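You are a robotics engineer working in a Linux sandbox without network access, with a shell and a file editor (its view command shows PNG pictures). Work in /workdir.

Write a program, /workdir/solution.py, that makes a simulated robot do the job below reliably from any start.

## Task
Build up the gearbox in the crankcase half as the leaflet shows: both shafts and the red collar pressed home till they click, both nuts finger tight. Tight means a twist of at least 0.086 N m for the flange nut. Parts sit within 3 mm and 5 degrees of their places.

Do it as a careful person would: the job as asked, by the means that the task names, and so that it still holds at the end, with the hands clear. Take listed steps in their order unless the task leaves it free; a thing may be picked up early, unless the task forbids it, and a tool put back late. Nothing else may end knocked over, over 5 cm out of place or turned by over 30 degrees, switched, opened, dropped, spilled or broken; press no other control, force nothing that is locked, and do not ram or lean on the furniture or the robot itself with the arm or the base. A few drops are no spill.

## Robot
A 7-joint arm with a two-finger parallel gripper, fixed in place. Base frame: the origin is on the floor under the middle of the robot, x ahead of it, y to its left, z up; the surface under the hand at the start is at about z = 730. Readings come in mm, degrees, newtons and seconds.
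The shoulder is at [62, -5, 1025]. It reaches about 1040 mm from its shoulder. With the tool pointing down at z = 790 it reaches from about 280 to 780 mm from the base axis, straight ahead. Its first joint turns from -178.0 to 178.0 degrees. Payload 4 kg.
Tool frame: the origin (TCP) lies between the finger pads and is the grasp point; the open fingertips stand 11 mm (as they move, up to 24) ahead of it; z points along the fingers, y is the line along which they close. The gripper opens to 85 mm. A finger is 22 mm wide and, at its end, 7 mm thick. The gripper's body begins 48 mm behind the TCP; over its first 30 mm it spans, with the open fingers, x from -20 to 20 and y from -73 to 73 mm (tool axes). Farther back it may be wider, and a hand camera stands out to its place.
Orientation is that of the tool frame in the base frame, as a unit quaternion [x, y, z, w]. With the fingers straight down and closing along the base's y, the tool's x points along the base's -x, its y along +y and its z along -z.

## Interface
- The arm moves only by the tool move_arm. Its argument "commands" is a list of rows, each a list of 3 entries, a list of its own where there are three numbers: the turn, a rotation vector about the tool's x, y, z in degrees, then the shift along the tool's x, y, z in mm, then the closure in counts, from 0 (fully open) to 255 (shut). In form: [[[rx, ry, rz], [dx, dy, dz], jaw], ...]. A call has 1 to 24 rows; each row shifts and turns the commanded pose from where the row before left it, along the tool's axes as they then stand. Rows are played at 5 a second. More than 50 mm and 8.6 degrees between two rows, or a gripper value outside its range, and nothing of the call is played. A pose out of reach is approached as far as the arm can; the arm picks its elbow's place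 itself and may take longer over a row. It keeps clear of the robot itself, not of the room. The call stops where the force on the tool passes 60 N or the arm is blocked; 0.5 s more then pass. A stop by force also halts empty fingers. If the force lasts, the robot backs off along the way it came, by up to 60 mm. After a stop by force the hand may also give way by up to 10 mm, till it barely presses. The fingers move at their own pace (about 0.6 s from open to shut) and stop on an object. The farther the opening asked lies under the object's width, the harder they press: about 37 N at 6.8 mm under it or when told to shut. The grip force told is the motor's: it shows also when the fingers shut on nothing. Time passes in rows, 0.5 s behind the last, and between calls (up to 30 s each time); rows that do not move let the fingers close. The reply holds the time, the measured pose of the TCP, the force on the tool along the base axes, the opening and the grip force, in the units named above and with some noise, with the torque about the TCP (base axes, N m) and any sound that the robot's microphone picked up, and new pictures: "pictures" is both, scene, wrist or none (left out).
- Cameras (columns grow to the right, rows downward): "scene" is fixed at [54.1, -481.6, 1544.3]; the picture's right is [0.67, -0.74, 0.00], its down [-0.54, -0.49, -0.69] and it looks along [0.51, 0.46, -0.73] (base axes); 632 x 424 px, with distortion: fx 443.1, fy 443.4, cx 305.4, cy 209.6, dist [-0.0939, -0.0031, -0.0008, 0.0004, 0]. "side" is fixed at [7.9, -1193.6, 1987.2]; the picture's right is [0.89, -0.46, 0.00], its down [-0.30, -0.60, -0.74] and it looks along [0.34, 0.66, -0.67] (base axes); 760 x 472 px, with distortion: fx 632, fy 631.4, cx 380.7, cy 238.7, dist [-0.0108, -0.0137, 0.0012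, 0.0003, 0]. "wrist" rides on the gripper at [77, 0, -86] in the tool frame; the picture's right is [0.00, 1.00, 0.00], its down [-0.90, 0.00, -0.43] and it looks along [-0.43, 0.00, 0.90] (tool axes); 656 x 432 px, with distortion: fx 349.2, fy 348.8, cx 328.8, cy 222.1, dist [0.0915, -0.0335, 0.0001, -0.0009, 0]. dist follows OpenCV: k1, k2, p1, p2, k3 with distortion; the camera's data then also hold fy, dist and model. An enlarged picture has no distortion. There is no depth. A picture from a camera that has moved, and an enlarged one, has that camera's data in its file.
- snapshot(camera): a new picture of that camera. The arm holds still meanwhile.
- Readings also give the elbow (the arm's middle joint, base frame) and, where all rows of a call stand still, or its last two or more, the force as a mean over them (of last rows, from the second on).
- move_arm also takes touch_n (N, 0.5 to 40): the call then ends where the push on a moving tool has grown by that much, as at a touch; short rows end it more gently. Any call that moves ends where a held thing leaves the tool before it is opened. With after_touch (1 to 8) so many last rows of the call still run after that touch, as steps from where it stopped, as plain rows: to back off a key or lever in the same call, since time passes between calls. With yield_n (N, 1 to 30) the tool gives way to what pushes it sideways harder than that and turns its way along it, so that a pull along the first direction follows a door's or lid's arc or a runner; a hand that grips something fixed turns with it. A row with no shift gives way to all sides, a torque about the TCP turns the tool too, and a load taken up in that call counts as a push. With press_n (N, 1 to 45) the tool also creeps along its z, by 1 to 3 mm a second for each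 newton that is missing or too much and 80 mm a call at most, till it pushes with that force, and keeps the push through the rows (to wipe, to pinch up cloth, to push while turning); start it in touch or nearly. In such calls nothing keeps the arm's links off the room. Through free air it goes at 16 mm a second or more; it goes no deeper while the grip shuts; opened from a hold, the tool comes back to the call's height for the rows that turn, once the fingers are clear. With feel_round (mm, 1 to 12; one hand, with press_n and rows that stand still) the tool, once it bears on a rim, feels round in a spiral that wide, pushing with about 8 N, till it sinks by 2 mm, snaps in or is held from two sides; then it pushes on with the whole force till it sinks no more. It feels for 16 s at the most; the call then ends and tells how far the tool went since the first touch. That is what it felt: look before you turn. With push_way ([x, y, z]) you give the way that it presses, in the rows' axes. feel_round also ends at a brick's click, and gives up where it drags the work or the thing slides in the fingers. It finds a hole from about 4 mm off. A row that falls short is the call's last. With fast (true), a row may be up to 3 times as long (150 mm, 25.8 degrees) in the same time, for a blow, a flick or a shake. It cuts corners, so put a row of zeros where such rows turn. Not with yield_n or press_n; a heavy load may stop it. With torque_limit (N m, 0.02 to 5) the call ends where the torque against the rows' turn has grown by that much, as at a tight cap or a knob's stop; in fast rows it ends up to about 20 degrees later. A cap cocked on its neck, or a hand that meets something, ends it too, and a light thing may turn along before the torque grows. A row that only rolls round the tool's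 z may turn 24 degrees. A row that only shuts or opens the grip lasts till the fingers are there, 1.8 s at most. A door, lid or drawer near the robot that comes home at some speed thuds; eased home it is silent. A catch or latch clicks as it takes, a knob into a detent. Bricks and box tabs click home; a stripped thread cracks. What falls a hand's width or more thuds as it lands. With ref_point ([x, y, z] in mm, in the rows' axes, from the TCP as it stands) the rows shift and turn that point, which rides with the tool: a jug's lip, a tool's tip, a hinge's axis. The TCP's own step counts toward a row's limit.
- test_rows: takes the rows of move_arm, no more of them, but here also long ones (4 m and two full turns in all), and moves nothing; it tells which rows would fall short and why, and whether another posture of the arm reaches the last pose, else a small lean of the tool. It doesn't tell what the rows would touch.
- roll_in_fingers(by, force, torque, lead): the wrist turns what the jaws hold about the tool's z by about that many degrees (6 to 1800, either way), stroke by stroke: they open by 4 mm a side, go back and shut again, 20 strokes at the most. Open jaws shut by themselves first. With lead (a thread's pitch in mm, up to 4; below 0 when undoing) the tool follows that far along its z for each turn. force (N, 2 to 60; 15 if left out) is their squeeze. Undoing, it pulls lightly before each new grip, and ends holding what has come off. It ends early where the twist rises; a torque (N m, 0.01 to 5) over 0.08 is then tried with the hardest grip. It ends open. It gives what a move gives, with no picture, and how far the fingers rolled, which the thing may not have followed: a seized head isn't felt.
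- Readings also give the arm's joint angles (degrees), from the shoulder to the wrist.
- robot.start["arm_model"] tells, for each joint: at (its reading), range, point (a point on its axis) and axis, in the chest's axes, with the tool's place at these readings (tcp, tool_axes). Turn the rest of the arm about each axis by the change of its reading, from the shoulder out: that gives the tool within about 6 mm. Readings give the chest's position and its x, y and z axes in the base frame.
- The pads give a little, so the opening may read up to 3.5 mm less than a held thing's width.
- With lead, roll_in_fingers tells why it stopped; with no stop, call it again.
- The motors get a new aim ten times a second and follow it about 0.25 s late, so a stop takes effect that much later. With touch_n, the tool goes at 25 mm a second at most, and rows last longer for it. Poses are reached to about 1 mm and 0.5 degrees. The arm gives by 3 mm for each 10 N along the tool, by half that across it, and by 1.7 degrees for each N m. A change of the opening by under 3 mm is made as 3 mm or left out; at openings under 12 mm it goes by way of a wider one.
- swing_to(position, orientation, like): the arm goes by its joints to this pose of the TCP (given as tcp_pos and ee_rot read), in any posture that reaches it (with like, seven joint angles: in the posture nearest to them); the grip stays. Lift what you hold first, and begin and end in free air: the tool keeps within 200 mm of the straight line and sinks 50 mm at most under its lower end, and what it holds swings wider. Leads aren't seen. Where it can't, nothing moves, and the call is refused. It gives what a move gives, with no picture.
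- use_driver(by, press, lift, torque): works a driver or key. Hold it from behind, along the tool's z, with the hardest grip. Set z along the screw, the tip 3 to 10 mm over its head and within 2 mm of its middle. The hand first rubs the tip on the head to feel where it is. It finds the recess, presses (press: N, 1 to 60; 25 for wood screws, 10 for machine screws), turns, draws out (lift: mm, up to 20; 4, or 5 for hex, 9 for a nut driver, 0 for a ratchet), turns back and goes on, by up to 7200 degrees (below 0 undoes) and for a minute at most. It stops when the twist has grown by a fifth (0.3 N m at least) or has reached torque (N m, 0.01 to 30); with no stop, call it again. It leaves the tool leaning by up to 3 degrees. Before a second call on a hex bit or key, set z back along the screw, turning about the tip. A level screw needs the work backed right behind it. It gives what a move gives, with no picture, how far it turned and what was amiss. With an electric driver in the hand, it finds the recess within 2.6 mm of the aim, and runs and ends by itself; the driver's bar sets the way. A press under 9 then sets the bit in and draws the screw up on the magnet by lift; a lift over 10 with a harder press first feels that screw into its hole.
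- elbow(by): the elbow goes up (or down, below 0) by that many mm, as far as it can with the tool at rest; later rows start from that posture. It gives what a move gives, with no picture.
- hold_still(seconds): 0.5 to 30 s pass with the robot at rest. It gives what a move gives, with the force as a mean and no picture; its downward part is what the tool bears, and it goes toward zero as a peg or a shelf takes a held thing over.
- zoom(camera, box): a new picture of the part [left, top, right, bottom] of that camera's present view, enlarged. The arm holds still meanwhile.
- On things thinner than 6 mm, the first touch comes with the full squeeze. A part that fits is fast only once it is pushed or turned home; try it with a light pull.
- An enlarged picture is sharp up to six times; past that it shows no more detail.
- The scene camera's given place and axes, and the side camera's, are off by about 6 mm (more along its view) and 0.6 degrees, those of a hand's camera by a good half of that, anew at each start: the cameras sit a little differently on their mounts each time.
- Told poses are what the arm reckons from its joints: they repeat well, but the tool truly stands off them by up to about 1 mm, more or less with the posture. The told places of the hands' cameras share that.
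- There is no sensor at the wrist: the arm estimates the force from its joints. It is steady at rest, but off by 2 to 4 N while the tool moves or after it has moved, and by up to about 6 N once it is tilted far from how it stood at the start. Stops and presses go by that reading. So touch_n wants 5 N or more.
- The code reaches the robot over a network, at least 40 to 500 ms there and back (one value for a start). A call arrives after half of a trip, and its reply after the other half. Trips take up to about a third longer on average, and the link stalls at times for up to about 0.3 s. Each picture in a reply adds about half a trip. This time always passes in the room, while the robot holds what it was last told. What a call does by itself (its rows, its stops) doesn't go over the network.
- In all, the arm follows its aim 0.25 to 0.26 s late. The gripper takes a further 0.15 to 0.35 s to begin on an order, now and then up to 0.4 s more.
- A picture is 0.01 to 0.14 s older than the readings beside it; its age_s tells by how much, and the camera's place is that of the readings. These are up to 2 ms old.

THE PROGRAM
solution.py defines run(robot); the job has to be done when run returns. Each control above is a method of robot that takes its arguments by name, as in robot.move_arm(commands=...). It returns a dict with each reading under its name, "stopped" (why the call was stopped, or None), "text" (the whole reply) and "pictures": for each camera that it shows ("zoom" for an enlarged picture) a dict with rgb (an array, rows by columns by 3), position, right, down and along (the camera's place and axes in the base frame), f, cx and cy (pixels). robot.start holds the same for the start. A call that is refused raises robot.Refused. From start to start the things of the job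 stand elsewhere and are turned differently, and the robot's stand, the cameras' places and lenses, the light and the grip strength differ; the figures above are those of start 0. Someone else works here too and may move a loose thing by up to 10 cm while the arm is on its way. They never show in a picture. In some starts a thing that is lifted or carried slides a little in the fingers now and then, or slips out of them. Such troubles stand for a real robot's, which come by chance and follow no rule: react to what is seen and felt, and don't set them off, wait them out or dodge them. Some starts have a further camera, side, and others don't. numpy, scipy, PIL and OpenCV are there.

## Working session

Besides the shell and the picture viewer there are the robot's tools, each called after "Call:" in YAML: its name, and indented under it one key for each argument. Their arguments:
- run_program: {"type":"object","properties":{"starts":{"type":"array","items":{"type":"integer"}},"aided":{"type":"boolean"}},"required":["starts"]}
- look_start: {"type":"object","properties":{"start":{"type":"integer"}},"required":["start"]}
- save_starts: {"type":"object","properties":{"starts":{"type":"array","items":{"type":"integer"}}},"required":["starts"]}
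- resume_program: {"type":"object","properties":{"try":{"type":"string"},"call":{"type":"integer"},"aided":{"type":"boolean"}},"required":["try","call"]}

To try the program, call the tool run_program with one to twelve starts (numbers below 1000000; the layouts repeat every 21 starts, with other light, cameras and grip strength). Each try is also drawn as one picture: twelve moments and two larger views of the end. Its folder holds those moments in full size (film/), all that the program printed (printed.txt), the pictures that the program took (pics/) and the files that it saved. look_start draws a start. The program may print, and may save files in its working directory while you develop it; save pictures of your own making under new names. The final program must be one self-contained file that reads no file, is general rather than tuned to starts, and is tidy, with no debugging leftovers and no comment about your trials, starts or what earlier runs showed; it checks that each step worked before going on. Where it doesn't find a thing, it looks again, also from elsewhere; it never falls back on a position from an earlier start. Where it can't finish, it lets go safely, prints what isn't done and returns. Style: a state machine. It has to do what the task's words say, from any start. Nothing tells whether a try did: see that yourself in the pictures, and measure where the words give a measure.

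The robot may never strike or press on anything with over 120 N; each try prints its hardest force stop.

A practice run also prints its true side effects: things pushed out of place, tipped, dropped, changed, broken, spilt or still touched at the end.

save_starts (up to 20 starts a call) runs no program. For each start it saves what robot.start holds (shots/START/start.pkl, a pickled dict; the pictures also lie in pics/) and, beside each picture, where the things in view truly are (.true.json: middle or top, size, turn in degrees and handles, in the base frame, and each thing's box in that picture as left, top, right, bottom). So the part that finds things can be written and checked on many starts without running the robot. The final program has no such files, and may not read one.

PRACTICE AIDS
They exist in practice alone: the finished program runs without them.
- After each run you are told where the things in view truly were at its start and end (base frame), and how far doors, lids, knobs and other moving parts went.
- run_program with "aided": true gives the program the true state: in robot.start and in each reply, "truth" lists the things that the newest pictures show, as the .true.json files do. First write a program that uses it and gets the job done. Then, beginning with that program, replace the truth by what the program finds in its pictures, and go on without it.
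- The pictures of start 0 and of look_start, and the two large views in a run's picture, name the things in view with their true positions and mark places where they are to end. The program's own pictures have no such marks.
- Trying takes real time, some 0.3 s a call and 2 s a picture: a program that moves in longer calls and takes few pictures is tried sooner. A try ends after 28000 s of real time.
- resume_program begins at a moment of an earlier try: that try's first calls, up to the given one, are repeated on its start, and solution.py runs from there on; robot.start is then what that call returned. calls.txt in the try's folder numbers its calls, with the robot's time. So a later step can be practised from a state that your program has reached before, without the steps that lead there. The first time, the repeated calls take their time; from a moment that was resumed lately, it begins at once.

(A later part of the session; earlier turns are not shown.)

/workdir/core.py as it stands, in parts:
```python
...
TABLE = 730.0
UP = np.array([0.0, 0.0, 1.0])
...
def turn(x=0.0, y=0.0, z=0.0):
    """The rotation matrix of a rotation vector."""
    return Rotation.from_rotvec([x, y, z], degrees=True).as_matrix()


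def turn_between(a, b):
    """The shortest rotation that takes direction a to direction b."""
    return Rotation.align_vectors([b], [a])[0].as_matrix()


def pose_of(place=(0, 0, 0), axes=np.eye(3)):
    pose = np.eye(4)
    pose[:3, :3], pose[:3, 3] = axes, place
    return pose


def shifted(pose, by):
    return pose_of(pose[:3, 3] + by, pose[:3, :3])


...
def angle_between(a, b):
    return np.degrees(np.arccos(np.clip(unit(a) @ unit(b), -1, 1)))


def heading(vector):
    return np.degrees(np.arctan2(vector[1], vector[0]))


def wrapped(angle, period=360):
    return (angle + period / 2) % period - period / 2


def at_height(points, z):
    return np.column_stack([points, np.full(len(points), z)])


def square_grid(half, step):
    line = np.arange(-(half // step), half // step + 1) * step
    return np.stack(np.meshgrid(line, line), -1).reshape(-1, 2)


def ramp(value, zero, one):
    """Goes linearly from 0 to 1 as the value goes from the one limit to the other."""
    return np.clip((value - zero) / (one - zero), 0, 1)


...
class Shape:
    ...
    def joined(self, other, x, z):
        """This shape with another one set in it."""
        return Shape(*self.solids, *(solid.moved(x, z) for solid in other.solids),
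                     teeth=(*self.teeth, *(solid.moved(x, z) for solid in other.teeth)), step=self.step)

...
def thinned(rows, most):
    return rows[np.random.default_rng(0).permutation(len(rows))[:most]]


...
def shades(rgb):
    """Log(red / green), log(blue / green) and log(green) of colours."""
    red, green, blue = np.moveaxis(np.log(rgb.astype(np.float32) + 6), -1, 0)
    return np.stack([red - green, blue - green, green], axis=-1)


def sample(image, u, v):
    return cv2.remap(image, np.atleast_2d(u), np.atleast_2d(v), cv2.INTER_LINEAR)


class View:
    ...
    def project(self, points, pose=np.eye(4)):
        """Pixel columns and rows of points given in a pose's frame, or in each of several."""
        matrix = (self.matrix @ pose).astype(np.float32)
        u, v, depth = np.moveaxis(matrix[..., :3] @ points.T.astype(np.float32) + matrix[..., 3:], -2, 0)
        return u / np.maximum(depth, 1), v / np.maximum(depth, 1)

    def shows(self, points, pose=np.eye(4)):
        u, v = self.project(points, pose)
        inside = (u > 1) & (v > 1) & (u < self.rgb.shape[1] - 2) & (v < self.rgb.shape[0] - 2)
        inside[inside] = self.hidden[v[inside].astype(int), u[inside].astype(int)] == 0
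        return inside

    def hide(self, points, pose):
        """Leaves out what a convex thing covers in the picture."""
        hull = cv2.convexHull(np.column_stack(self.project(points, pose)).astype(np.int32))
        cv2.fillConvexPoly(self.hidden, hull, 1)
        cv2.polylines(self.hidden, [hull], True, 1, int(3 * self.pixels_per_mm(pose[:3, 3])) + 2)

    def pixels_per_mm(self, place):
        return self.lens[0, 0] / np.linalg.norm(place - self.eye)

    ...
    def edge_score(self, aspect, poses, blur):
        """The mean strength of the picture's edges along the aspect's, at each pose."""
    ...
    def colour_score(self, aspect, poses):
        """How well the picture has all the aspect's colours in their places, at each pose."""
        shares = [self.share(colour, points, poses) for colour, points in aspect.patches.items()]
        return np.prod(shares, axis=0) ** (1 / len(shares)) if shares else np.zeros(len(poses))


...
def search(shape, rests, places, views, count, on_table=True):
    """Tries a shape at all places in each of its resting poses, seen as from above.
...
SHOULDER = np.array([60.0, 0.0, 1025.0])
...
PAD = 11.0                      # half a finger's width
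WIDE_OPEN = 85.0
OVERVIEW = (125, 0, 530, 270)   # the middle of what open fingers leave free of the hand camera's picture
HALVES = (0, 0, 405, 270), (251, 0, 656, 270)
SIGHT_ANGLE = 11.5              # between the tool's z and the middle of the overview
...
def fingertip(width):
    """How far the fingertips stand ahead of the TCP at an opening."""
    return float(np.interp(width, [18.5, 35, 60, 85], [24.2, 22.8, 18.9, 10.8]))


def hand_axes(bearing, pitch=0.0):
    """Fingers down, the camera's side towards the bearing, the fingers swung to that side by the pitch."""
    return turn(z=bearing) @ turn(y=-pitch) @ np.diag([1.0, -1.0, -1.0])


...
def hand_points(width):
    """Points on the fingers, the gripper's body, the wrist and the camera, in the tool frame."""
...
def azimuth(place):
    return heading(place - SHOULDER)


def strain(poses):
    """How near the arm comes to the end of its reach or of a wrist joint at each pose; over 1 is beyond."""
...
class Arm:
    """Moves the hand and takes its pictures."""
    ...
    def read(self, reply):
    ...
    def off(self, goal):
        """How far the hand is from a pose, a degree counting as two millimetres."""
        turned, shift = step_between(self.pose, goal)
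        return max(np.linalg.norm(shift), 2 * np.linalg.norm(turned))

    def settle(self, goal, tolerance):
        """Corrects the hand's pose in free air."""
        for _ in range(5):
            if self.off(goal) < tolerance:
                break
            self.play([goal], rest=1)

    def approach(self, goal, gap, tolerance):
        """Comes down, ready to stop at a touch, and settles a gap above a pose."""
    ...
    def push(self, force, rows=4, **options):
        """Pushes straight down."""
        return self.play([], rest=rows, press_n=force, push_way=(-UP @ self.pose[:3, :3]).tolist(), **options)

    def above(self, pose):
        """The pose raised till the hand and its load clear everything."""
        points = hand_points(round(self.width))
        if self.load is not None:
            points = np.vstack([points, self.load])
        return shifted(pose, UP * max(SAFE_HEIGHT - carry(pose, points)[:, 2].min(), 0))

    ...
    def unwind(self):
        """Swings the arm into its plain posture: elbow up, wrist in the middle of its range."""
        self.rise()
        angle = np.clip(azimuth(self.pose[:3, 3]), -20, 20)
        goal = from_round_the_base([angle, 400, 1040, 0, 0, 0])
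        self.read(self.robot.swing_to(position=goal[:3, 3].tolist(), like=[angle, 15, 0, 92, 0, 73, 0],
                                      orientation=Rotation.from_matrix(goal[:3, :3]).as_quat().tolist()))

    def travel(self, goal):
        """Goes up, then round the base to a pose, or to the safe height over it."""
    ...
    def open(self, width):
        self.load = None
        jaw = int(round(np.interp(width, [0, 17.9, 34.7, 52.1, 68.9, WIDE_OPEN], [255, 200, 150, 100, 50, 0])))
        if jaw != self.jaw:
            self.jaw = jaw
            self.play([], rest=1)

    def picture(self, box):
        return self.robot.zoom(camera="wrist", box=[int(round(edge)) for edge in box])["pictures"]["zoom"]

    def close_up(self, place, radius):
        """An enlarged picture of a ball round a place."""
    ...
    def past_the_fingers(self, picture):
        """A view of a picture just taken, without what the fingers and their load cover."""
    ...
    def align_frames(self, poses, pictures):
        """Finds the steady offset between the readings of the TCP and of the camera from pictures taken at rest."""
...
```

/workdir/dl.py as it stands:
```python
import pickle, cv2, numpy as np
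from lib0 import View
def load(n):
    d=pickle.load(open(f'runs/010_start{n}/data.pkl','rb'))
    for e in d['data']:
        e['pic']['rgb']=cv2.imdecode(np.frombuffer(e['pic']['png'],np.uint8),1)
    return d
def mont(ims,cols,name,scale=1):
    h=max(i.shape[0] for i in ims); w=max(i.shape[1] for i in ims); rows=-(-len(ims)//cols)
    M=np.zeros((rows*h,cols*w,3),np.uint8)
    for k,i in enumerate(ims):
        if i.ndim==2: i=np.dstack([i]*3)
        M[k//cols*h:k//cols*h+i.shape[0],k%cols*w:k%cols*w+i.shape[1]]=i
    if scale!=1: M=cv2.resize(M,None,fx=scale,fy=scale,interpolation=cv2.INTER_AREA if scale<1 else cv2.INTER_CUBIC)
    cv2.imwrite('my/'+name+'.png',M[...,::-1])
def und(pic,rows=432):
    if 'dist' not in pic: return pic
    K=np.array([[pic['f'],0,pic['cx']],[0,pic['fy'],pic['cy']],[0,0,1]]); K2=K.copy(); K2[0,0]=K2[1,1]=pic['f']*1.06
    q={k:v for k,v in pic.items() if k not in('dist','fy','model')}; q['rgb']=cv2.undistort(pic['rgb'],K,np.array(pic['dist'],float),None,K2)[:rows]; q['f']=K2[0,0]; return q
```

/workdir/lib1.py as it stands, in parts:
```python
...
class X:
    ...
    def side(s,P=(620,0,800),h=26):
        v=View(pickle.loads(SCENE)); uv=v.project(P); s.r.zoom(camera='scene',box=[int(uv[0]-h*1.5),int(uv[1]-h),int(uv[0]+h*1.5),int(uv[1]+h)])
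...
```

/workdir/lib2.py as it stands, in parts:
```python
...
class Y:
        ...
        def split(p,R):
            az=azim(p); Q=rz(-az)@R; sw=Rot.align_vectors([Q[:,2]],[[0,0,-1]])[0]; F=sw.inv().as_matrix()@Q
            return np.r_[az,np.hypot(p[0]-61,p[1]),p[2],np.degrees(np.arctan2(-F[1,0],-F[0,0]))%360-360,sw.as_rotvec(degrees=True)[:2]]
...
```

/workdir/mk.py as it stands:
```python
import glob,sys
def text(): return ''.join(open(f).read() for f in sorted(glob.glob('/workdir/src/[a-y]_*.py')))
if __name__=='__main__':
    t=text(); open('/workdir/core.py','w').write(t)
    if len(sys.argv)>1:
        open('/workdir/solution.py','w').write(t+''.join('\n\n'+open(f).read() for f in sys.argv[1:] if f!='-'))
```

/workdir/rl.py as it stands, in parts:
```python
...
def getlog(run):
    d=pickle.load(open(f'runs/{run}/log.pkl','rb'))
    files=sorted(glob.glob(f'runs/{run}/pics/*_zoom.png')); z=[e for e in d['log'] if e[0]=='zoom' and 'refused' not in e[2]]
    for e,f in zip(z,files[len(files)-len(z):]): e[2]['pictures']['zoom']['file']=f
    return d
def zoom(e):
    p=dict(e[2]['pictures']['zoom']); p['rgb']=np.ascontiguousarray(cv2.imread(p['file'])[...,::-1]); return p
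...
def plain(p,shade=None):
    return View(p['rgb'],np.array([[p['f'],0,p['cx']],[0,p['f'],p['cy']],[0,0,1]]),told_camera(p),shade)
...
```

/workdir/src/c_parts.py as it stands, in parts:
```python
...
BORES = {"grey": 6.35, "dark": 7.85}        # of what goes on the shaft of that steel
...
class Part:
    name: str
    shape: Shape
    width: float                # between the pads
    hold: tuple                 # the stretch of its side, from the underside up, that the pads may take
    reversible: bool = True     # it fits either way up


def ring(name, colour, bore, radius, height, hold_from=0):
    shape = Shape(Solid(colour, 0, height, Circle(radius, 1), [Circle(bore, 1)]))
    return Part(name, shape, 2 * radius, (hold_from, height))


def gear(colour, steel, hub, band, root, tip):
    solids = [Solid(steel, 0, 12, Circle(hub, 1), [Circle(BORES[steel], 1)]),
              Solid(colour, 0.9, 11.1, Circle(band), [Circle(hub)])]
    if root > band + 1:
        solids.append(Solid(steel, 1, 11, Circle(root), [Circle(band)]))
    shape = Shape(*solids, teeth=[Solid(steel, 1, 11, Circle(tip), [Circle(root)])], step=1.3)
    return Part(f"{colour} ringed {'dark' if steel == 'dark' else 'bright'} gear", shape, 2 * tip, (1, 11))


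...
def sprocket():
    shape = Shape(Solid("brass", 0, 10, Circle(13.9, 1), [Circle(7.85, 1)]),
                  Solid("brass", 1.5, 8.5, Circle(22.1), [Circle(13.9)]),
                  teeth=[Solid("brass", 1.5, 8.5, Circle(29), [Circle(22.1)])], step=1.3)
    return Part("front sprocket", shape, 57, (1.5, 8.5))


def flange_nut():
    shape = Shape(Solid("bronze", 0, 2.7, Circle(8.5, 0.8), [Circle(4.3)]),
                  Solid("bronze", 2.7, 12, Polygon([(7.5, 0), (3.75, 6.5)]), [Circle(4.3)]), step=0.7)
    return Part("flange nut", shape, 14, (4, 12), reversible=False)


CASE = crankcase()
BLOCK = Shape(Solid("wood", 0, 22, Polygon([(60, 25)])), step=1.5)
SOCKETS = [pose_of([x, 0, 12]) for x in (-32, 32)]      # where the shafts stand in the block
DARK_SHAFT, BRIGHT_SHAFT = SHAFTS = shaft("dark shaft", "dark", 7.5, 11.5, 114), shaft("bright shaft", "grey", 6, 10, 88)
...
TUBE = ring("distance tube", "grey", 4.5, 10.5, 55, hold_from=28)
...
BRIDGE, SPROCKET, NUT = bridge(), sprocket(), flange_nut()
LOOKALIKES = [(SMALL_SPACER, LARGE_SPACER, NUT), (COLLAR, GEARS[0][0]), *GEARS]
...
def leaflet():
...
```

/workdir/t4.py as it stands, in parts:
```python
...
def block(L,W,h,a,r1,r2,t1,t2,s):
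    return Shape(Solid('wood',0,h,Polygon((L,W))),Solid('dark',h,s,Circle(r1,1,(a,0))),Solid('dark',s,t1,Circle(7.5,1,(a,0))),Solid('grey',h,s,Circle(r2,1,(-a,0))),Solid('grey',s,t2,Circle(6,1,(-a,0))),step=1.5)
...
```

```bash
cd /workdir; python3 - <<'EOF'
s=open('src/c_parts.py').read()
s=s.replace('''    reversible: bool = True     # it fits either way up
''','''    bore: float = 0.0           # the diameter of the hole in its middle
    reversible: bool = True     # it fits either way up
''')
s=s.replace("return Part(name, shape, 2 * radius, (hold_from, height))","return Part(name, shape, 2 * radius, (hold_from, height), 2 * bore)")
s=s.replace('''    return Part(f"{colour} ringed {'dark' if steel == 'dark' else 'bright'} gear", shape, 2 * tip, (1, 11))''','''    name = f"{colour} ringed {'dark' if steel == 'dark' else 'bright'} gear"
    return Part(name, shape, 2 * tip, (1, 11), 2 * BORES[steel])''')
s=s.replace('shape, 57, (1.5, 8.5))','shape, 57, (1.5, 8.5), 15.7)').replace('shape, 14, (4, 12), reversible','shape, 14, (4, 12), 8.6, reversible')
open('src/c_parts.py','w').write(s)
EOF
cat > src/f_bench.py <<'EOF'


# ---------------------------------------------------------------- the table

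CELL = 2.0
CORNER = np.array([100.0, -800.0])
CELLS = (500, 800)
MARGINS = {10: 0.0, 6: 0.7, 2: 2.5}     # room to the sides of the hand, and what making do with it costs


def cells_of(points):
    index = np.rint((points[..., :2] - CORNER) / CELL).astype(int)
    return np.clip(index[..., 0], 0, CELLS[0] - 1), np.clip(index[..., 1], 0, CELLS[1] - 1)


def widened(image, by):
    size = 2 * int(by / CELL) + 1
    return cv2.dilate(image.astype(np.float32), cv2.getStructuringElement(cv2.MORPH_ELLIPSE, (size, size)))


def inwards(mask):
    """How far each cell lies inside a mask."""
    return CELL * cv2.distanceTransform(mask.astype(np.uint8), cv2.DIST_L2, 5)


def heights_of(things):
    """The height map of shapes at their poses."""
    heights = np.zeros(CELLS, np.float32)
    for shape, pose in things:
        points = carry(pose, shape.body)
        np.maximum.at(heights, cells_of(points), points[:, 2] - TABLE)
    return ndimage.grey_closing(heights, 2)


def table_shade_in(views):
    """The colour that most of the table's middle has."""
    places = at_height(square_grid(230, 6) + [560, 50], TABLE)
    found = np.vstack([shades(sample(view.rgb, *view.project(places))[0])[view.shows(places)] for view in views])
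    shade = np.median(found, axis=0)
    for _ in range(3):
        distances = np.linalg.norm(found[:, :2] - shade[:2], axis=1)
        shade = np.median(found[distances <= max(0.06, np.quantile(distances, 0.2))], axis=0)
    return shade


class Bench:
    """Tells which cells of the table are taken. What has not been seen counts as taken."""

    def __init__(self):
        self.places = at_height(np.indices(CELLS).reshape(2, -1).T * CELL + CORNER, TABLE)
        self.taken = np.ones(CELLS, bool)

    def update(self, views):
        free, seen = np.zeros((2, *CELLS), bool)
        for view in views:
            shown = view.shows(self.places).reshape(CELLS)
            u, v = (values.reshape(CELLS) for values in view.project(self.places))
            free |= shown & (sample(view.match("table"), u, v) > 0.5)
            seen |= shown
        blobs, _ = ndimage.label(np.where(seen, ~free, self.taken))
        self.taken = (blobs > 0) & (np.bincount(blobs.ravel())[blobs] > 10)

    def clear(self, shape, pose):
        self.taken &= widened(heights_of([(shape, pose)]) > 0, 5) == 0

    def occupied(self, deepest, step):
        """The places on a grid that lie on a thing, and no deeper than given inside its outline."""
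        near = ndimage.binary_fill_holes(np.pad(self.taken, 1)[1:-1, 1:-1] & (inwards(self.taken) < deepest + 4))
        near = (widened(self.taken, 8) > 0) & (inwards(self.taken) < deepest)
        grid = np.zeros(CELLS, bool)
        grid[::int(step / CELL), ::int(step / CELL)] = True
        places = self.places[(near & grid).ravel()]
        return places[(places[:, 0] > 240) & (np.linalg.norm(places - SHOULDER, axis=1) < 1060)]

    def free_spot(self, radius, near):
        """A place within easy reach with free table round it."""
        room = np.minimum(inwards(~self.taken).ravel(), radius + 50)
        reach = np.linalg.norm((self.places - SHOULDER)[:, :2], axis=1)
        return self.places[np.argmax(room - abs(reach - np.clip(reach, 380, 620))
                                     - 0.02 * np.linalg.norm(self.places - near, axis=1))]


class Relief:
    """How high things stand: known ones by their shapes, small ones as low, broad ones as rising inwards."""

    def __init__(self, taken, things):
        known = heights_of(things)
        unknown = taken & (widened(known > 0, 10) == 0)
        broad = widened(inwards(unknown) > 34, 34) > 0
        heights = np.where(known > 0, known, 13 * taken + np.minimum(2 * inwards(broad), 47))
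        self.levels = {margin: widened(heights, margin) + TABLE + 1.5 for margin in MARGINS}

    def rises(self, poses, points):
        """For each margin, how far the points have to rise from each pose to be clear."""
        points = carry(poses, points)
        cells = cells_of(points)
        return {margin: np.maximum((level[cells] - points[..., 2]).max(axis=1), 0)
                for margin, level in self.levels.items()}
EOF
sed -i '/near = ndimage.binary_fill_holes/d' src/f_bench.py
cat > src/g_plan.py <<'EOF'


# ---------------------------------------------------------------- grasps

PLAY = 9.0      # how much wider than a part the fingers open


def upside_down(shape, pose):
    return pose @ pose_of(2 * shape.centre, turn(x=180))


def raised(poses, rises):
    poses = poses.copy()
    poses[:, 2, 3] += rises
    return poses


def effort(hands):
    """What it costs to have the hand at each pose: little in the middle of the arm's range, endless beyond."""
    strains = strain(hands)
    return np.where((strains < 1) & (hands[:, 2, 2] < -0.45), 3 * ramp(strains, 0.8, 1) + strains / 4, np.inf)


@lru_cache
def grasps_on(part):
    """Hand poses in a part's frame, with the pads' lowest corner at the foot of its hold, and their costs."""
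    spins, rolls = ((0, 180), (-5, -2.5, 0, 2.5, 5)) if part is BRIDGE else (range(0, 360, 15), (0,))
    tip = fingertip(part.width)
    hands, costs = [], []
    for spin, roll, pitch in product(spins, rolls, (0, 7, 14, 21, 28, 36, 45, 55, -10, -20, -32, -45, -58)):
        axes = turn(z=spin) @ turn(x=roll) @ hand_axes(0, pitch)
        corner = np.array([-np.sign(pitch) * PAD, 0, tip])
        for share in (0, 0.4, 0.7) if pitch else (0,):
            place = -axes @ (corner * [share, 1, 1])
            hands.append(pose_of([*place[:2], part.hold[0] - (axes @ corner)[2]], axes))
            costs.append((pitch / 25) ** 2 + (roll / 4) ** 2 + 0.5 * (pitch < 0))
    return np.array(hands), np.array(costs)


def contact(part, in_hands):
    """Along what length both pads bear on the part at each of its poses in the hand."""
    low, high = part.hold
    x, _, z = np.moveaxis(carry(in_hands, np.outer(np.linspace(low, high, 30), UP)), -1, 0)
    depth = fingertip(part.width) - z - part.width / 2 * abs(in_hands[:, 1, 2:3])
    return (high - low) * np.mean(ramp(abs(x), PAD, PAD - 4) * ramp(depth, 0, 0.5) * (depth < 36), axis=1)


def plan_grasps(part, pose, relief):
    """Pairs of a hand pose and the part's pose that hold it firmly and clear all else, the best first."""
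    points = hand_points(round(part.width + PLAY)) + UP * (fingertip(part.width) - fingertip(part.width + PLAY))
    full = min(part.hold[1] - part.hold[0] - 2, 22)
    found = []
    for way in (pose, upside_down(part.shape, pose)):
        hands, costs = grasps_on(part)
        hands = way @ hands
        costs = costs + effort(hands) + (np.degrees(np.arccos(np.clip(-hands[:, 2, 2], -1, 1))) / 30) ** 2
        usable = np.isfinite(costs) & (abs(hands[:, 2, 1]) < 0.4)
        for margin, rises in relief.rises(hands[usable], points).items():
            clear = raised(hands[usable], rises)
            lengths = contact(part, np.linalg.inv(clear) @ way)
            totals = costs[usable] + MARGINS[margin] + 6 * ramp(lengths, full, 0)
            found += [(total, hand, way if part.reversible else pose)
                      for total, hand, length in zip(totals, clear, lengths) if length > 0.35 * full]
    return [entry[1:] for entry in sorted(found, key=lambda entry: entry[0])]


def squared_up(part, in_hand):
    """A part's pose in the hand once the pads have shut on it."""
    axes = in_hand[:3, :3]
    across = axes[1] * [part is not BRIDGE, 1, 0]
    axes = turn_between(axes @ across, [0, 1, 0]) @ axes
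    if part is not BRIDGE:
        axes = axes @ turn(z=heading(across) - 90)
    middle = UP * np.mean(part.hold)
    return pose_of(carry(in_hand, middle)[0] * [1, 0, 1] - axes @ middle, axes)


def plan_release(part, in_hand, targets, relief, slack, focus):
    """Of the poses that the part may end in, the one that suits the hand best, and how far above it to let go.

    The camera should face the focus. Gives None if the hand has no room within the slack over any of them.
    """
    hands = targets @ np.linalg.inv(in_hand)
    eyes, sights = carry(hands, np.array([77.0, 0, -86]))[:, 0], hands[:, :3, :3] @ turn(y=-SIGHT_ANGLE)[:, 2]
    costs = effort(hands) + effort(raised(hands, 60)) + np.linalg.norm((eyes + 180 * sights - focus)[:, :2], axis=1) / 80
    options = [(cost + MARGINS[margin] + rise / 10, index, rise)
               for margin, rises in relief.rises(hands, hand_points(round(part.width + PLAY))).items()
               for index, (cost, rise) in enumerate(zip(costs, rises)) if np.isfinite(cost) and rise <= slack]
    if not options:
        return None
    _, index, rise = min(options)
    return targets[index], rise
EOF
cat > src/h_find.py <<'EOF'


# ---------------------------------------------------------------- finding things

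def spun(step, end=360):
    return np.array([pose_of(axes=turn(z=spin)) for spin in range(0, end, step)])


def views_of(shape, pose, views, most=2):
    """The views that show a thing from most nearly above."""
    middle = carry(pose, shape.centre)
    showing = [view for view in views if view.shows(middle)[0]]
    return sorted(showing, key=lambda view: angle_between(view.eye - middle[0], UP))[:most]


def slack_on_table(pose, shift, spin):
    """The spread, along a thing's own axes, of sliding and spinning on the table."""
    upright = abs(pose[2, :3]) > 0.7
    return [*(shift * ~upright), *(spin * upright)]


def ranked(shape, poses, views, spin=5):
    """Fits a shape roughly at each pose; the best match first."""
    matches = [fit(shape, pose, seen, slack_on_table(pose, 2, spin), (1,))
               for pose in poses if (seen := views_of(shape, pose, views))]
    return sorted(matches, key=lambda match: -match.score)


def shown(places, views):
    return places[np.any([view.shows(places) for view in views], axis=0)]


def sightings(part, views, bench, anyhow):
    """Where the views may show a part: as it is laid out, or also on its side."""
    shape = part.shape
    places = shown(bench.occupied(shape.radius + 4, 4 if part is BRIDGE else 2), views)
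    if part in SHAFTS:
        blocks = ranked(BLOCK, search(BLOCK, spun(12, 180), shown(bench.occupied(34, 4), views), views, 2), views)
        poses = [block.pose @ socket for block in blocks for socket in SOCKETS]
    else:
        poses = search(shape, spun(12) if part is BRIDGE else spun(360), places, views, 4)
    if anyhow and shape.height > 0.7 * shape.radius:
        lying = pose_of(UP * (shape.radius if part not in SHAFTS else shape.radius - 1), turn(y=90))
        poses += search(shape, spun(10, 180 if part.reversible else 360) @ lying, places, views, 4)
    return [match for match in ranked(shape, poses, views) if match.colours > 0.3]


def identified(part, pose, view):
    """The part's exact pose if a close-up shows it there, and not one that looks like it."""
    def closely(shape, pose):
        return fit(shape, pose, [view], slack_on_table(pose, 2, 20 if shape is NUT.shape else 2), (1, 0.4, 0.15))

    match = closely(part.shape, pose)
    if part is BRIDGE:
        match = max(match, closely(part.shape, match.pose @ spun(180)[1]), key=lambda match: match.score)
    rivals = [rival for group in LOOKALIKES if part in group for rival in group if rival is not part]
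    if match.edges > 0.8 and match.colours > 0.5 and all(closely(rival.shape, pose).score < match.score for rival in rivals):
        return match.pose
    return None


def level_of(step, case, view):
    """The height at which a view shows a step's part on its pin, or None."""
    levels = step.seat + np.arange(-4, 16, 0.25)
    shape = step.part.shape
    poses = case @ np.array([step.pose(level) for level in levels])
    aspect = view.aspect(shape, case @ step.pose(step.seat + 3))
    edges = view.edge_score(aspect, poses, 0.35 * view.pixels_per_mm(poses[0, :3, 3]))
    colours = view.colour_score(aspect, poses)
    best = np.argmax(edges + colours)
    return levels[best] if edges[best] > 0.6 and colours[best] > 0.35 else None


def calibration(shape, views, poses, mount_error):
    """The camera's mount error and the shape's one pose on the table, from its pose as each view has it."""
    told = [view.pose @ np.linalg.inv(mount_error) for view in views]
    points = [view.aspect(shape, pose, 60).edges[:, :3] for view, pose in zip(views, poses)]

    def unpacked(x):
        return pose_of(x[:3], turn(*x[3:6])), pose_of([*x[6:8], TABLE], turn(z=x[8]))

    def misfit(x):
        error, true = unpacked(x)
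        misses = [0.02 * x[:3], 0.2 * x[3:6]]
        for view, pose, camera, some in zip(views, poses, told, points):
            seen, meant = carry(np.linalg.inv(view.pose) @ pose, some), carry(np.linalg.inv(camera @ error) @ true, some)
            misses.append((meant[:, :2] * seen[:, 2:] / meant[:, 2:] - seen[:, :2]).ravel())
        return np.concatenate(misses)

    result = least_squares(misfit, [0] * 6 + [*poses[0][:2, 3], heading(poses[0][:3, 0])], loss="soft_l1", f_scale=0.3)
    return *unpacked(result.x), np.sqrt(np.mean(result.fun ** 2))
EOF
cat > src/i_job.py <<'EOF'


# ---------------------------------------------------------------- the job

SURVEYS = ([(460, 180), (460, -20), (460, -210), (760, -210), (760, -20), (760, 180)],
           [(410, 260), (410, -200), (610, -200), (610, 260), (790, 260), (790, 30), (790, -200)])
CALIBRATION_LOOKS = (330, 90, 0), (230, 90, -8), (230, 0, 22), (230, -90, -8), (330, -90, 0)
NUT_TORQUE = 0.18       # N m
MOST_VISITS = 6         # of one state within one step


class State(Enum):
    START = auto()
    SURVEY = auto()
    FIND_CASE = auto()
    CALIBRATE = auto()
    FIND = auto()
    PICK = auto()
    RAKE = auto()
    CARRY = auto()
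    THREAD = auto()
    SET_DOWN = auto()
    CHECK = auto()
    PRESS = auto()
    TIGHTEN = auto()
    NEXT = auto()
    UNBLOCK = auto()
    FINISH = auto()
    DONE = auto()


class Job:
    """Each state is a method of the same name, which gives the next state."""

    def __init__(self, robot):
        self.robot = robot
        self.arm = Arm(robot)
        self.bench = Bench()
        self.steps = leaflet()      # those still to do
        self.built = CASE           # the case with what is in it
        self.case = None            # its pose
        self.pictures = []          # of the last survey
        self.begin_step()

    def begin_step(self):
        self.visits = Counter()
        self.found = None           # the part's pose where it lies
        self.hint = None            # a place to look for it first
        self.around = []            # tall things near it
        self.in_hand = None         # its pose in the tool frame
        self.let_go = False         # it has left the fingers, and may be on its pin
        self.level = None           # the height at which it sits on its pin
        self.driven = False         # it has been pressed or screwed home

    @property
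    def step(self):
        return self.steps[0]

    @property
    def part(self):
        return self.step.part

    def run(self):
        state = State.START
        while state is not State.DONE:
            self.visits[state] += 1
            if self.visits[state] > MOST_VISITS:
                state = State.FINISH
            try:
                state = getattr(self, state.name.lower())()
            except Slipped:
                print(f"The {self.part.name} slipped from the fingers.")
                self.let_go, self.hint = True, None
                state = State.CHECK
            except (Blocked, self.robot.Refused):
                state = State.UNBLOCK

    def resume(self):
        if self.case is None:
            return State.SURVEY
        if self.arm.load is not None:
            return State.CARRY
        return State.CHECK if self.let_go else State.FIND

    # ------------------------------------------------------------ looking

    def start(self):
        self.arm.unwind()
        return State.SURVEY

    def survey(self):
        arm = self.arm
        if arm.load is None:
            arm.open(WIDE_OPEN)
        self.pictures, views = [], []
        for x, y in SURVEYS[1 - self.visits[State.SURVEY] % 2]:
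            place = np.array([x, y, TABLE])
            arm.look(place, 430, -azimuth(place), SIGHT_ANGLE)
            for box in HALVES:
                self.pictures.append(arm.picture(box))
                views.append(arm.past_the_fingers(self.pictures[-1]))
        arm.table_shade = table_shade_in(views)
        for view in views:
            view.table_shade = arm.table_shade
        self.bench.update(views)
        self.views = views
        return State.FIND_CASE

    def find_case(self):
        if self.case is not None and ranked(self.built, [self.case], self.views, 1)[0].edges > 0.7:
            return self.resume()
        places = self.bench.occupied(75, 4)
        places = places[np.linalg.norm(places - [600, 0, TABLE], axis=1) < 330]
        matches = ranked(self.built, search(self.built, spun(10), places, self.views, 3), self.views)
        self.case = matches[0].pose if matches else None
        return State.CALIBRATE if matches else State.SURVEY

    def calibrate(self):
        """Looks at the case from several sides to learn how the camera sits, and which way round the case is."""
        arm, middle = self.arm, self.case[:3, 3] + 26 * UP
        rough, self.case = self.case, None
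        poses, pictures, views = [], [], []
        for look in CALIBRATION_LOOKS:
            arm.look(middle, *look)
            poses.append(arm.pose)
            pictures.append(arm.close_up(middle, 55))
            views.append(arm.past_the_fingers(pictures[-1]))
        first = [fit(self.built, rough, [view], [4, 4, 0, 0, 0, 2], (2, 1)).pose for view in views]
        matches = max(([fit(self.built, pose @ way, [view], [0.6, 0.6, 3, 0.4, 0.4, 0.5]) for pose, view in zip(first, views)]
                       for way in spun(180)), key=lambda matches: sum(match.score for match in matches))
        if min(match.edges for match in matches) < 0.6:
            return State.SURVEY
        error, case, misfit = calibration(self.built, views, [match.pose for match in matches], arm.mount_error)
        if misfit > 1:
            return State.SURVEY
        shift = arm.frame_shift
        arm.align_frames(poses, pictures)
        arm.mount_error, self.case = error, shifted(case, arm.frame_shift - shift)
        self.views = [arm.view(picture) for picture in self.pictures]
        return self.resume()

    def sight_case(self):
        """Measures the case anew from where the hand is. Tells whether it is still there."""
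        view = self.arm.past_the_fingers(self.arm.picture(OVERVIEW))
        match = fit(self.built, self.case, [view], [1.5, 1.5, 0, 0, 0, 0.8], (1, 0.3))
        if match.edges > 0.65:
            self.case = match.pose
        return match.edges > 0.65

    def find(self):
        anyhow = self.visits[State.FIND] > 1
        places = [match.pose[:3, 3] for match in sightings(self.part, self.views, self.bench, anyhow)[:3]]
        for place in places if self.hint is None else [self.hint, *places]:
            self.found = self.inspect(place, anyhow)
            if self.found is not None:
                self.hint = self.found[:3, 3]
                return State.PICK
        self.hint = None
        return State.SURVEY

    def inspect(self, place, anyhow):
        """Looks at the table round a place. Gives the part's pose if it is there."""
        arm, part = self.arm, self.part
        arm.open(WIDE_OPEN)
        arm.look(place, 350)
        overview = arm.view(arm.picture(OVERVIEW))
        before = self.bench.taken
        self.bench.update([overview])
        for match in sightings(part, [overview], self.bench, anyhow)[:2]:
            middle = carry(match.pose, part.shape.centre)[0]
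            reach = np.hypot(part.shape.radius, part.shape.height / 2)
            pose = identified(part, match.pose, arm.view(arm.close_up(middle, reach + 8)))
            if pose is not None:
                self.around = self.tall_things(overview, pose)
                self.bench.taken = before
                overview.hide(part.shape.body, pose)
                self.bench.update([overview])
                return pose
        return None

    def tall_things(self, view, but):
        """The block and the shafts and tubes that stand about in a view, except the one at a pose."""
        left = [step.part for step in self.steps]
        blocks = ranked(BLOCK, search(BLOCK, spun(12, 180), shown(self.bench.occupied(34, 4), [view]), [view], 1), [view])
        things = [(BLOCK, block.pose) for block in blocks if block.colours > 0.6]
        if BRIGHT_SHAFT in left:
            tallest = DARK_SHAFT if self.part is DARK_SHAFT and False else BRIGHT_SHAFT
            things += [(tallest.shape, pose @ socket) for _, pose in things for socket in SOCKETS
                       if self.part is DARK_SHAFT]
        if TUBE in left:
            things += [(TUBE.shape, match.pose) for match in sightings(TUBE, [view], self.bench, False) if match.score > 1.3]
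        return [(shape, pose) for shape, pose in things if np.linalg.norm(pose[:3, 3] - but[:3, 3]) > 10]

    # ------------------------------------------------------------ fetching

    def relief(self, things=()):
        return Relief(self.bench.taken, [(self.built, self.case), *things])

    def plan_seat(self, in_hand, relief):
        step = self.step
        targets = self.case @ step.pose(step.seat) @ spun(360 if self.part is BRIDGE else 15)
        slack = max(step.mouth - step.seat - 1.5 * self.part.shape.height, step.travel + 2)
        return plan_release(self.part, in_hand, targets, relief, slack, self.case[:3, 3])

    def plan_set_down(self, in_hand, relief, rest):
        shape = self.part.shape
        spot = self.bench.free_spot(max(shape.radius, shape.height / 2), self.arm.pose[:3, 3])
        targets = pose_of(spot, turn(z=azimuth(spot) + 90)) @ spun(180 if self.part is BRIDGE else 30) @ rest
        return plan_release(self.part, in_hand, targets, relief, 2, spot)

    def pick(self):
        arm, part = self.arm, self.part
        taken = self.bench.taken.copy()
        self.bench.clear(part.shape, self.found)
        relief = self.relief(self.around)
        cleared, self.bench.taken = self.bench.taken, taken
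        grasps = plan_grasps(part, self.found, relief)
        if not grasps:
            return State.RAKE
        hand, pose = next((grasp for grasp in grasps[:60]
                           if self.plan_seat(squared_up(part, np.linalg.inv(grasp[0]) @ grasp[1]), relief)), grasps[0])
        arm.open(part.width + PLAY)
        arm.travel(hand)
        top = carry(pose, part.shape.body)[:, 2].max()
        arm.approach(hand, top + 4 - carry(hand, hand_points(round(arm.width)))[:, 2].min(), 1)
        arm.line(hand, 3, touch_n=9)
        if arm.off(hand) > 3:
            return State.FIND
        arm.open(0)
        if not part.width - 6 < arm.width < part.width + 4:
            arm.open(part.width + PLAY)
            return State.FIND
        self.bench.taken = cleared
        self.hold(squared_up(part, np.linalg.inv(arm.pose) @ pose))
        return State.CARRY

    def hold(self, in_hand):
        self.in_hand = in_hand
        self.arm.load, self.arm.held_width = carry(in_hand, thinned(self.part.shape.body, 600)), self.arm.width

    def rake(self):
        return State.FINISH

    def carry(self):
        """Brings the part over its place, and measures both in the same view."""
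        arm, shape = self.arm, self.part.shape
        plan = self.plan_seat(self.in_hand, self.relief())
        if plan is None:
            return State.SET_DOWN
        arm.travel(plan[0] @ np.linalg.inv(self.in_hand))
        if not self.sight_case() and self.visits[State.CARRY] == 1:
            return State.SURVEY
        pose = arm.pose @ self.in_hand
        view = arm.view(arm.close_up(carry(pose, shape.centre)[0], 0.6 * max(shape.radius, shape.height / 2) + 18))
        spin = 20 if self.part is NUT else 1.5
        match = fit(shape, pose, [view], [2.5, 1, 2.5, 0, 3, spin], (1, 0.4, 0.15))
        if match.edges < 0.7 or match.colours < 0.4:
            return State.SET_DOWN
        self.hold(squared_up(self.part, np.linalg.inv(arm.pose) @ match.pose) if False else np.linalg.inv(arm.pose) @ match.pose)
        return State.THREAD

    def set_down(self):
        arm = self.arm
        plan = self.plan_set_down(self.in_hand, self.relief(), np.eye(4))
        if plan is None:
            raise Blocked
        hand = plan[0] @ np.linalg.inv(self.in_hand)
        arm.travel(hand)
        arm.line(shifted(hand, 20 * UP), 10, touch_n=9)
        arm.line(shifted(hand, -3 * UP), 2, touch_n=6)
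        arm.open(self.part.width + PLAY)
        self.hint = plan[0][:3, 3]
        return State.FIND

    # ------------------------------------------------------------ fitting

    def thread(self):
        arm, step = self.arm, self.step
        plan = self.plan_seat(self.in_hand, self.relief())
        if plan is None:
            return State.SET_DOWN
        target, rise = plan
        # Keep the spin that the hand has now, unless the part has only one.
        if self.part is not BRIDGE:
            now = (arm.pose @ self.in_hand)[:3, :3]
            target = pose_of(target[:3, 3], turn_between(now[:, 2], UP) @ now)

        def hand_at(height):
            return shifted(target, UP * (height - step.seat)) @ np.linalg.inv(self.in_hand)

        def height():
            return (arm.pose @ self.in_hand)[2, 3] - TABLE

        arm.clicked = False
        arm.approach(hand_at(step.mouth), 4, 0.35)
        low = step.seat + max(rise, step.travel)
        for _ in range(3):
            if height() < step.mouth - 4 or not arm.line(hand_at(step.mouth - 5), 1.5, touch_n=6):
                arm.line(hand_at(low if rise > 2 else low - 2), 2.5, touch_n=6)
            if height() < low + 2.2:
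                break
            arm.push(8, rows=3, feel_round=3)
            if height() < low + 2.2:
                break
        if height() > max(low + 2.2, min(step.seat + 12, step.mouth - 3.5)):
            return State.CARRY
        self.driven = arm.clicked
        self.let_go = True
        arm.open(self.part.width + PLAY)
        return State.CHECK

    def bearing_to_case(self, place, angle):
        """The bearing nearest to zero at which the hand at a place makes an angle with the case."""
        return wrapped(heading(self.case[:3, 0]) + angle - azimuth(place), 180)

    def check(self):
        arm, step = self.arm, self.step
        shape = self.part.shape
        middle = carry(self.case @ step.pose(step.seat + 4), UP * 0.7 * shape.height)[0]
        arm.rise()
        arm.open(WIDE_OPEN)
        arm.look(middle, 200, self.bearing_to_case(middle, 90), -15)
        if not self.sight_case() and self.visits[State.CHECK] == 1:
            return State.SURVEY
        self.level = level_of(step, self.case, arm.view(arm.close_up(middle, min(shape.radius, 40) + shape.height / 4 + 12)))
        if self.level is None:
            self.let_go = False
            return State.SURVEY
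        if self.level < step.seat + 2 and (self.driven or not step.travel):
            return State.NEXT
        return State.TIGHTEN if self.part is NUT else State.PRESS

    def fingertips_at(self, height, width, bearing):
        """The upright hand pose with the fingertips at a height on the step's axis."""
        place = (self.case @ self.step.pose(height + fingertip(width)))[:3, 3]
        return pose_of(place, hand_axes(azimuth(place) + bearing))

    def press(self):
        """Presses on the part's top, astride its pin, till it clicks or has sunk to its seat."""
        arm, step, part = self.arm, self.step, self.part
        width = part.bore + 1.3 if part.bore else 0
        hand = self.fingertips_at(self.level + part.shape.height, width, self.bearing_to_case(self.case[:3, 3], 0))
        arm.open(width)
        arm.travel(hand)
        arm.clicked = False
        arm.approach(hand, 5, 0.35)
        arm.line(shifted(hand, UP * (step.seat - self.level - 4)), 1.5, touch_n=6)
        for force in (15, 25, 35, 45) if step.travel else (12,):
            arm.push(force)
            if arm.clicked:
                break
        self.driven = arm.clicked or self.visits[State.PRESS] > 1
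        return State.CHECK

    def tighten(self):
        arm = self.arm
        hand = self.fingertips_at(self.level + NUT.hold[0], NUT.width, 0)
        arm.open(NUT.width + PLAY)
        arm.travel(hand)
        arm.approach(hand, 12, 0.35)
        arm.line(hand, 2, touch_n=8)
        if arm.off(hand) > 2:
            return State.CHECK
        arm.settle(hand, 0.5)
        for _ in range(5):
            reply = arm.read(self.robot.roll_in_fingers(by=1800, force=15, torque=NUT_TORQUE, lead=1.25))
            if reply["stopped"] or arm.pose[2, 3] < hand[2, 3] - (self.level - self.step.seat) - 2:
                break
        self.driven = "torque asked for" in str(reply["stopped"])
        arm.jaw = None
        arm.open(NUT.width + PLAY)
        return State.CHECK

    def next(self):
        step = self.steps.pop(0)
        self.built = self.built.joined(step.part.shape, step.x, step.seat)
        self.begin_step()
        return State.FIND if self.steps else State.FINISH

    # ------------------------------------------------------------ trouble and the end

    def unblock(self):
        self.arm.unwind()
        return self.resume()

    def finish(self):
        arm = self.arm
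        try:
            if arm.load is not None:
                self.set_down()
            arm.unwind()
        except (Slipped, Blocked, self.robot.Refused):
            print("The arm could not draw back as planned.")
        if self.steps:
            print("Not done:", ", ".join(step.part.name for step in self.steps))
        return State.DONE


def run(robot):
    Job(robot).run()
EOF
cat > dev_trace.py <<'EOF'
import time
NOTES = []
def note(*a):
    try: n = len(REC.log) - 1; REC.notes.append((n, *a))
    except NameError: NOTES.append(a)
def shape_name(shape):
    for s in leaflet():
        if s.part.shape is shape: return s.part.name
    return 'block' if shape is BLOCK else 'case'
_fit = fit
def fit(shape, pose, views, spread, blurs=(0.5, 0.15)):
    m = _fit(shape, pose, views, spread, blurs)
    if len(blurs) > 1: note('fit', shape_name(shape), float(m.edges), float(m.colours), pose, m.pose)
    return m
_level_of = level_of
def level_of(step, case, view):
    l = _level_of(step, case, view); note('level', step.part.name, None if l is None else l - step.seat); return l
def _wrap(name):
    f = getattr(Job, name)
    def g(self):
        note('state', name, self.part.name if self.steps else '', time.time()); return f(self)
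    setattr(Job, name, g)
for _s in State:
    if _s is not State.DONE: _wrap(_s.name.lower())
EOF
cat > replay.py <<'EOF'
"""dev: run the current code against a recorded log, as long as the kinds of calls agree"""
from rl import *
class End(BaseException): pass
class Replay:
    class Refused(Exception): pass
    def __init__(self,run,upto=10**9):
        self.L=getlog(run)['log']; self.i=0; self.upto=upto; self.start=dict(self.L[0][2]); self.start['pictures']={'wrist':dict(self.start['pictures']['wrist'],rgb=np.zeros((432,656,3),np.uint8))}
    def __getattr__(self,name):
        def call(**kw):
            self.i+=1
            if self.i>=min(len(self.L),self.upto) or self.L[self.i][0]!=name: raise End(f'{self.i} {name}')
            e=self.L[self.i]
            if 'refused' in e[2]: raise self.Refused(e[2]['refused'])
            return dict(e[2],pictures={'zoom':zoom(e)}) if name=='zoom' else e[2]
        return call
EOF
python3 mk.py; cat > t12.py <<'EOF'
from rl import *
import core
def survey011(n):
    fs=sorted(glob.glob(f'runs/011_start{n}/pics/*_zoom.json')); P=[]
    for f in fs:
        p=json.load(open(f))
        if p['f']>500: p['rgb']=np.ascontiguousarray(cv2.imread(f[:-4]+'png')[...,::-1]); P.append(p)
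    V=[plain(p) for p in P]; sh=table_shade_in(V)
    for v in V: v.table_shade=sh
    return V
def truth(n):
    T={}
    for f in glob.glob(f'shots/{n}/pics/*.true.json'):
        j=json.load(open(f)); j=j if isinstance(j,list) else j['things']
        for t in j: T[(t['name'],round(t['centre'][0]),round(t['centre'][1]))]=t
    return list(T.values())
if __name__=='__main__':
  ims=[]
  for n in map(int,sys.argv[1:]):
    V=survey011(n); B=Bench(); t=time.time(); B.update(V); T=truth(n)
    pl=B.occupied(75,4); pl=pl[np.linalg.norm(pl-[600,0,TABLE],axis=1)<330]
    M=ranked(CASE,search(CASE,spun(10),pl,V,3),V); print(n,'case',len(pl),[(m.pose[:2,3].round(),round(heading(m.pose[:3,0])),round(m.edges,2),round(m.colours,2)) for m in M[:2]],round(time.time()-t,1))
    line=''
    for part in dict.fromkeys(s.part for s in leaflet()):
        t=time.time(); S=sightings(part,V,B,False)
        tr=[u['centre'][:2] for u in T if u['name'].split()[0]==part.name.split()[0] and u['name'].split()[-2:][0]==part.name.split()[-2] or u['name'].endswith(part.name) or (part.name.endswith('spacer') and u['name'].startswith(part.name.split()[0]))]
        line+=f"{part.name.replace(' ringed','')[:11]} "+' '.join(('*' if any(np.linalg.norm(m.pose[:2,3]-c)<7 for c in tr) else '')+f'{m.score:.1f}' for m in S[:3])+f' ({time.time()-t:.1f}s); '
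    print(line)
    R=Relief(B.taken,[(CASE,M[0].pose)]); ims.append(cv2.applyColorMap(np.clip((R.levels[2]-TABLE-1.5)*4,0,255).astype(np.uint8),cv2.COLORMAP_TURBO)[::-1,::-1,::-1][60:440,60:740])
  mont(ims,2,'relief')
EOF
python3 t12.py 0 2 5 17
```

```text
0 case 5997 [(array([790., 104.]), -111, np.float32(0.36), np.float32(0.34)), (array([718., 189.]), 125, np.float32(0.39), np.float32(0.26))] 2.1
dark shaft  (1.3s); bright shaf 0.8 (1.0s); red bright  0.9 0.9 0.9 (0.6s); red dark ge *2.1 *1.8 *1.8 (0.8s); yellow brig 1.3 1.3 1.1 (0.6s); yellow dark *1.6 *1.6 *1.6 (0.5s); green brigh *1.6 *1.5 *1.5 (0.7s); green dark  *2.3 *2.3 *2.3 (0.5s); blue bright *2.4 *2.1 1.3 (0.7s); blue dark g *2.1 1.3 1.3 (0.4s); distance tu *2.6 *2.6 1.6 (0.4s); small space *1.9 1.8 1.7 (0.6s); large space 1.7 1.6 1.1 (0.4s); bearing bri *1.8 *1.8 1.4 (2.6s); oil seal *2.0 *1.9 1.7 (0.4s); flange nut 2.2 2.2 1.8 (0.3s); front sproc *2.0 *1.9 *1.9 (0.6s); red collar 2.2 2.2 1.1 (0.4s); 
2 case 6841 [(array([711., -14.]), -5, np.float32(0.49), np.float32(0.51)), (array([712., -21.]), 16, np.float32(0.47), np.float32(0.51))] 2.1
dark shaft 2.1 2.1 (1.5s); bright shaf 1.8 1.8 (1.1s); red bright  2.1 *1.4 *1.4 (0.6s); red dark ge *1.8 *1.8 *1.8 (0.6s); yellow brig *2.0 *2.0 1.1 (0.6s); yellow dark *1.7 *1.7 *1.7 (0.4s); green brigh *1.5 *1.5 1.4 (0.6s); green dark  *1.7 *1.7 *1.7 (0.4s); blue bright *1.8 *1.8 *1.8 (0.6s); blue dark g *2.1 1.4 1.3 (0.4s); distance tu *2.5 *2.2 1.7 (0.4s); small space 1.7 1.7 1.7 (0.5s); large space *2.5 1.7 1.7 (0.3s); bearing bri *2.5 1.5 1.4 (2.5s); oil seal 1.7 1.6 1.5 (0.4s); flange nut 2.1 2.1 1.8 (0.3s); front sproc 1.4 1.3 1.3 (0.6s); red collar 2.2 1.5 1.1 (0.4s); 
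5 case 6597 [(array([645.,  35.]), -89, np.float32(1.16), np.float32(0.96)), (array([655.,  32.]), 60, np.float32(0.61), np.float32(0.71))] 2.1
dark shaft 2.4 2.4 (1.4s); bright shaf 2.5 2.5 (1.1s); red bright  1.5 1.0 0.9 (0.5s); red dark ge *2.0 *2.0 *2.0 (0.7s); yellow brig *1.9 *1.9 *1.9 (0.6s); yellow dark *2.0 *2.0 *2.0 (0.5s); green brigh 1.6 1.6 *1.5 (0.7s); green dark  *2.3 *2.3 *2.2 (0.4s); blue bright *2.3 *2.2 *2.1 (0.5s); blue dark g 1.4 1.3 1.3 (0.3s); distance tu *2.1 *1.9 1.6 (0.4s); small space *2.1 1.7 1.7 (0.4s); large space *2.1 1.6 1.5 (0.3s); bearing bri *2.5 *2.4 1.3 (2.3s); oil seal *1.9 1.7 1.6 (0.3s); flange nut 2.1 1.8 1.8 (0.3s); front sproc *1.8 *1.7 *1.7 (0.6s); red collar 2.2 2.2 1.9 (0.3s); 
17 case 6464 [(array([649., -65.]), -86, np.float32(0.61), np.float32(0.63)), (array([653.,  17.]), 65, np.float32(0.56), np.float32(0.62))] 1.7
dark shaft 2.2 (1.1s); bright shaf  (0.8s); red bright  2.0 *1.4 0.9 (0.5s); red dark ge *2.2 *2.2 (0.6s); yellow brig *1.5 *1.5 *1.5 (0.6s); yellow dark *2.2 *2.2 *2.2 (0.4s); green brigh *1.6 *1.6 (0.5s); green dark  *2.2 *2.2 *1.9 (0.4s); blue bright *2.3 *2.3 *2.3 (0.6s); blue dark g *1.5 1.4 1.3 (0.3s); distance tu *2.4 *2.3 1.7 (0.3s); small space *1.9 1.7 1.7 (0.5s); large space *2.0 1.7 1.6 (0.3s); bearing bri *2.6 1.3 1.3 (2.0s); oil seal *2.2 1.6 1.5 (0.3s); flange nut 2.2 1.8 1.8 (0.3s); front sproc  (0.6s); red collar 2.1 2.1 1.4 (0.3s); 
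```

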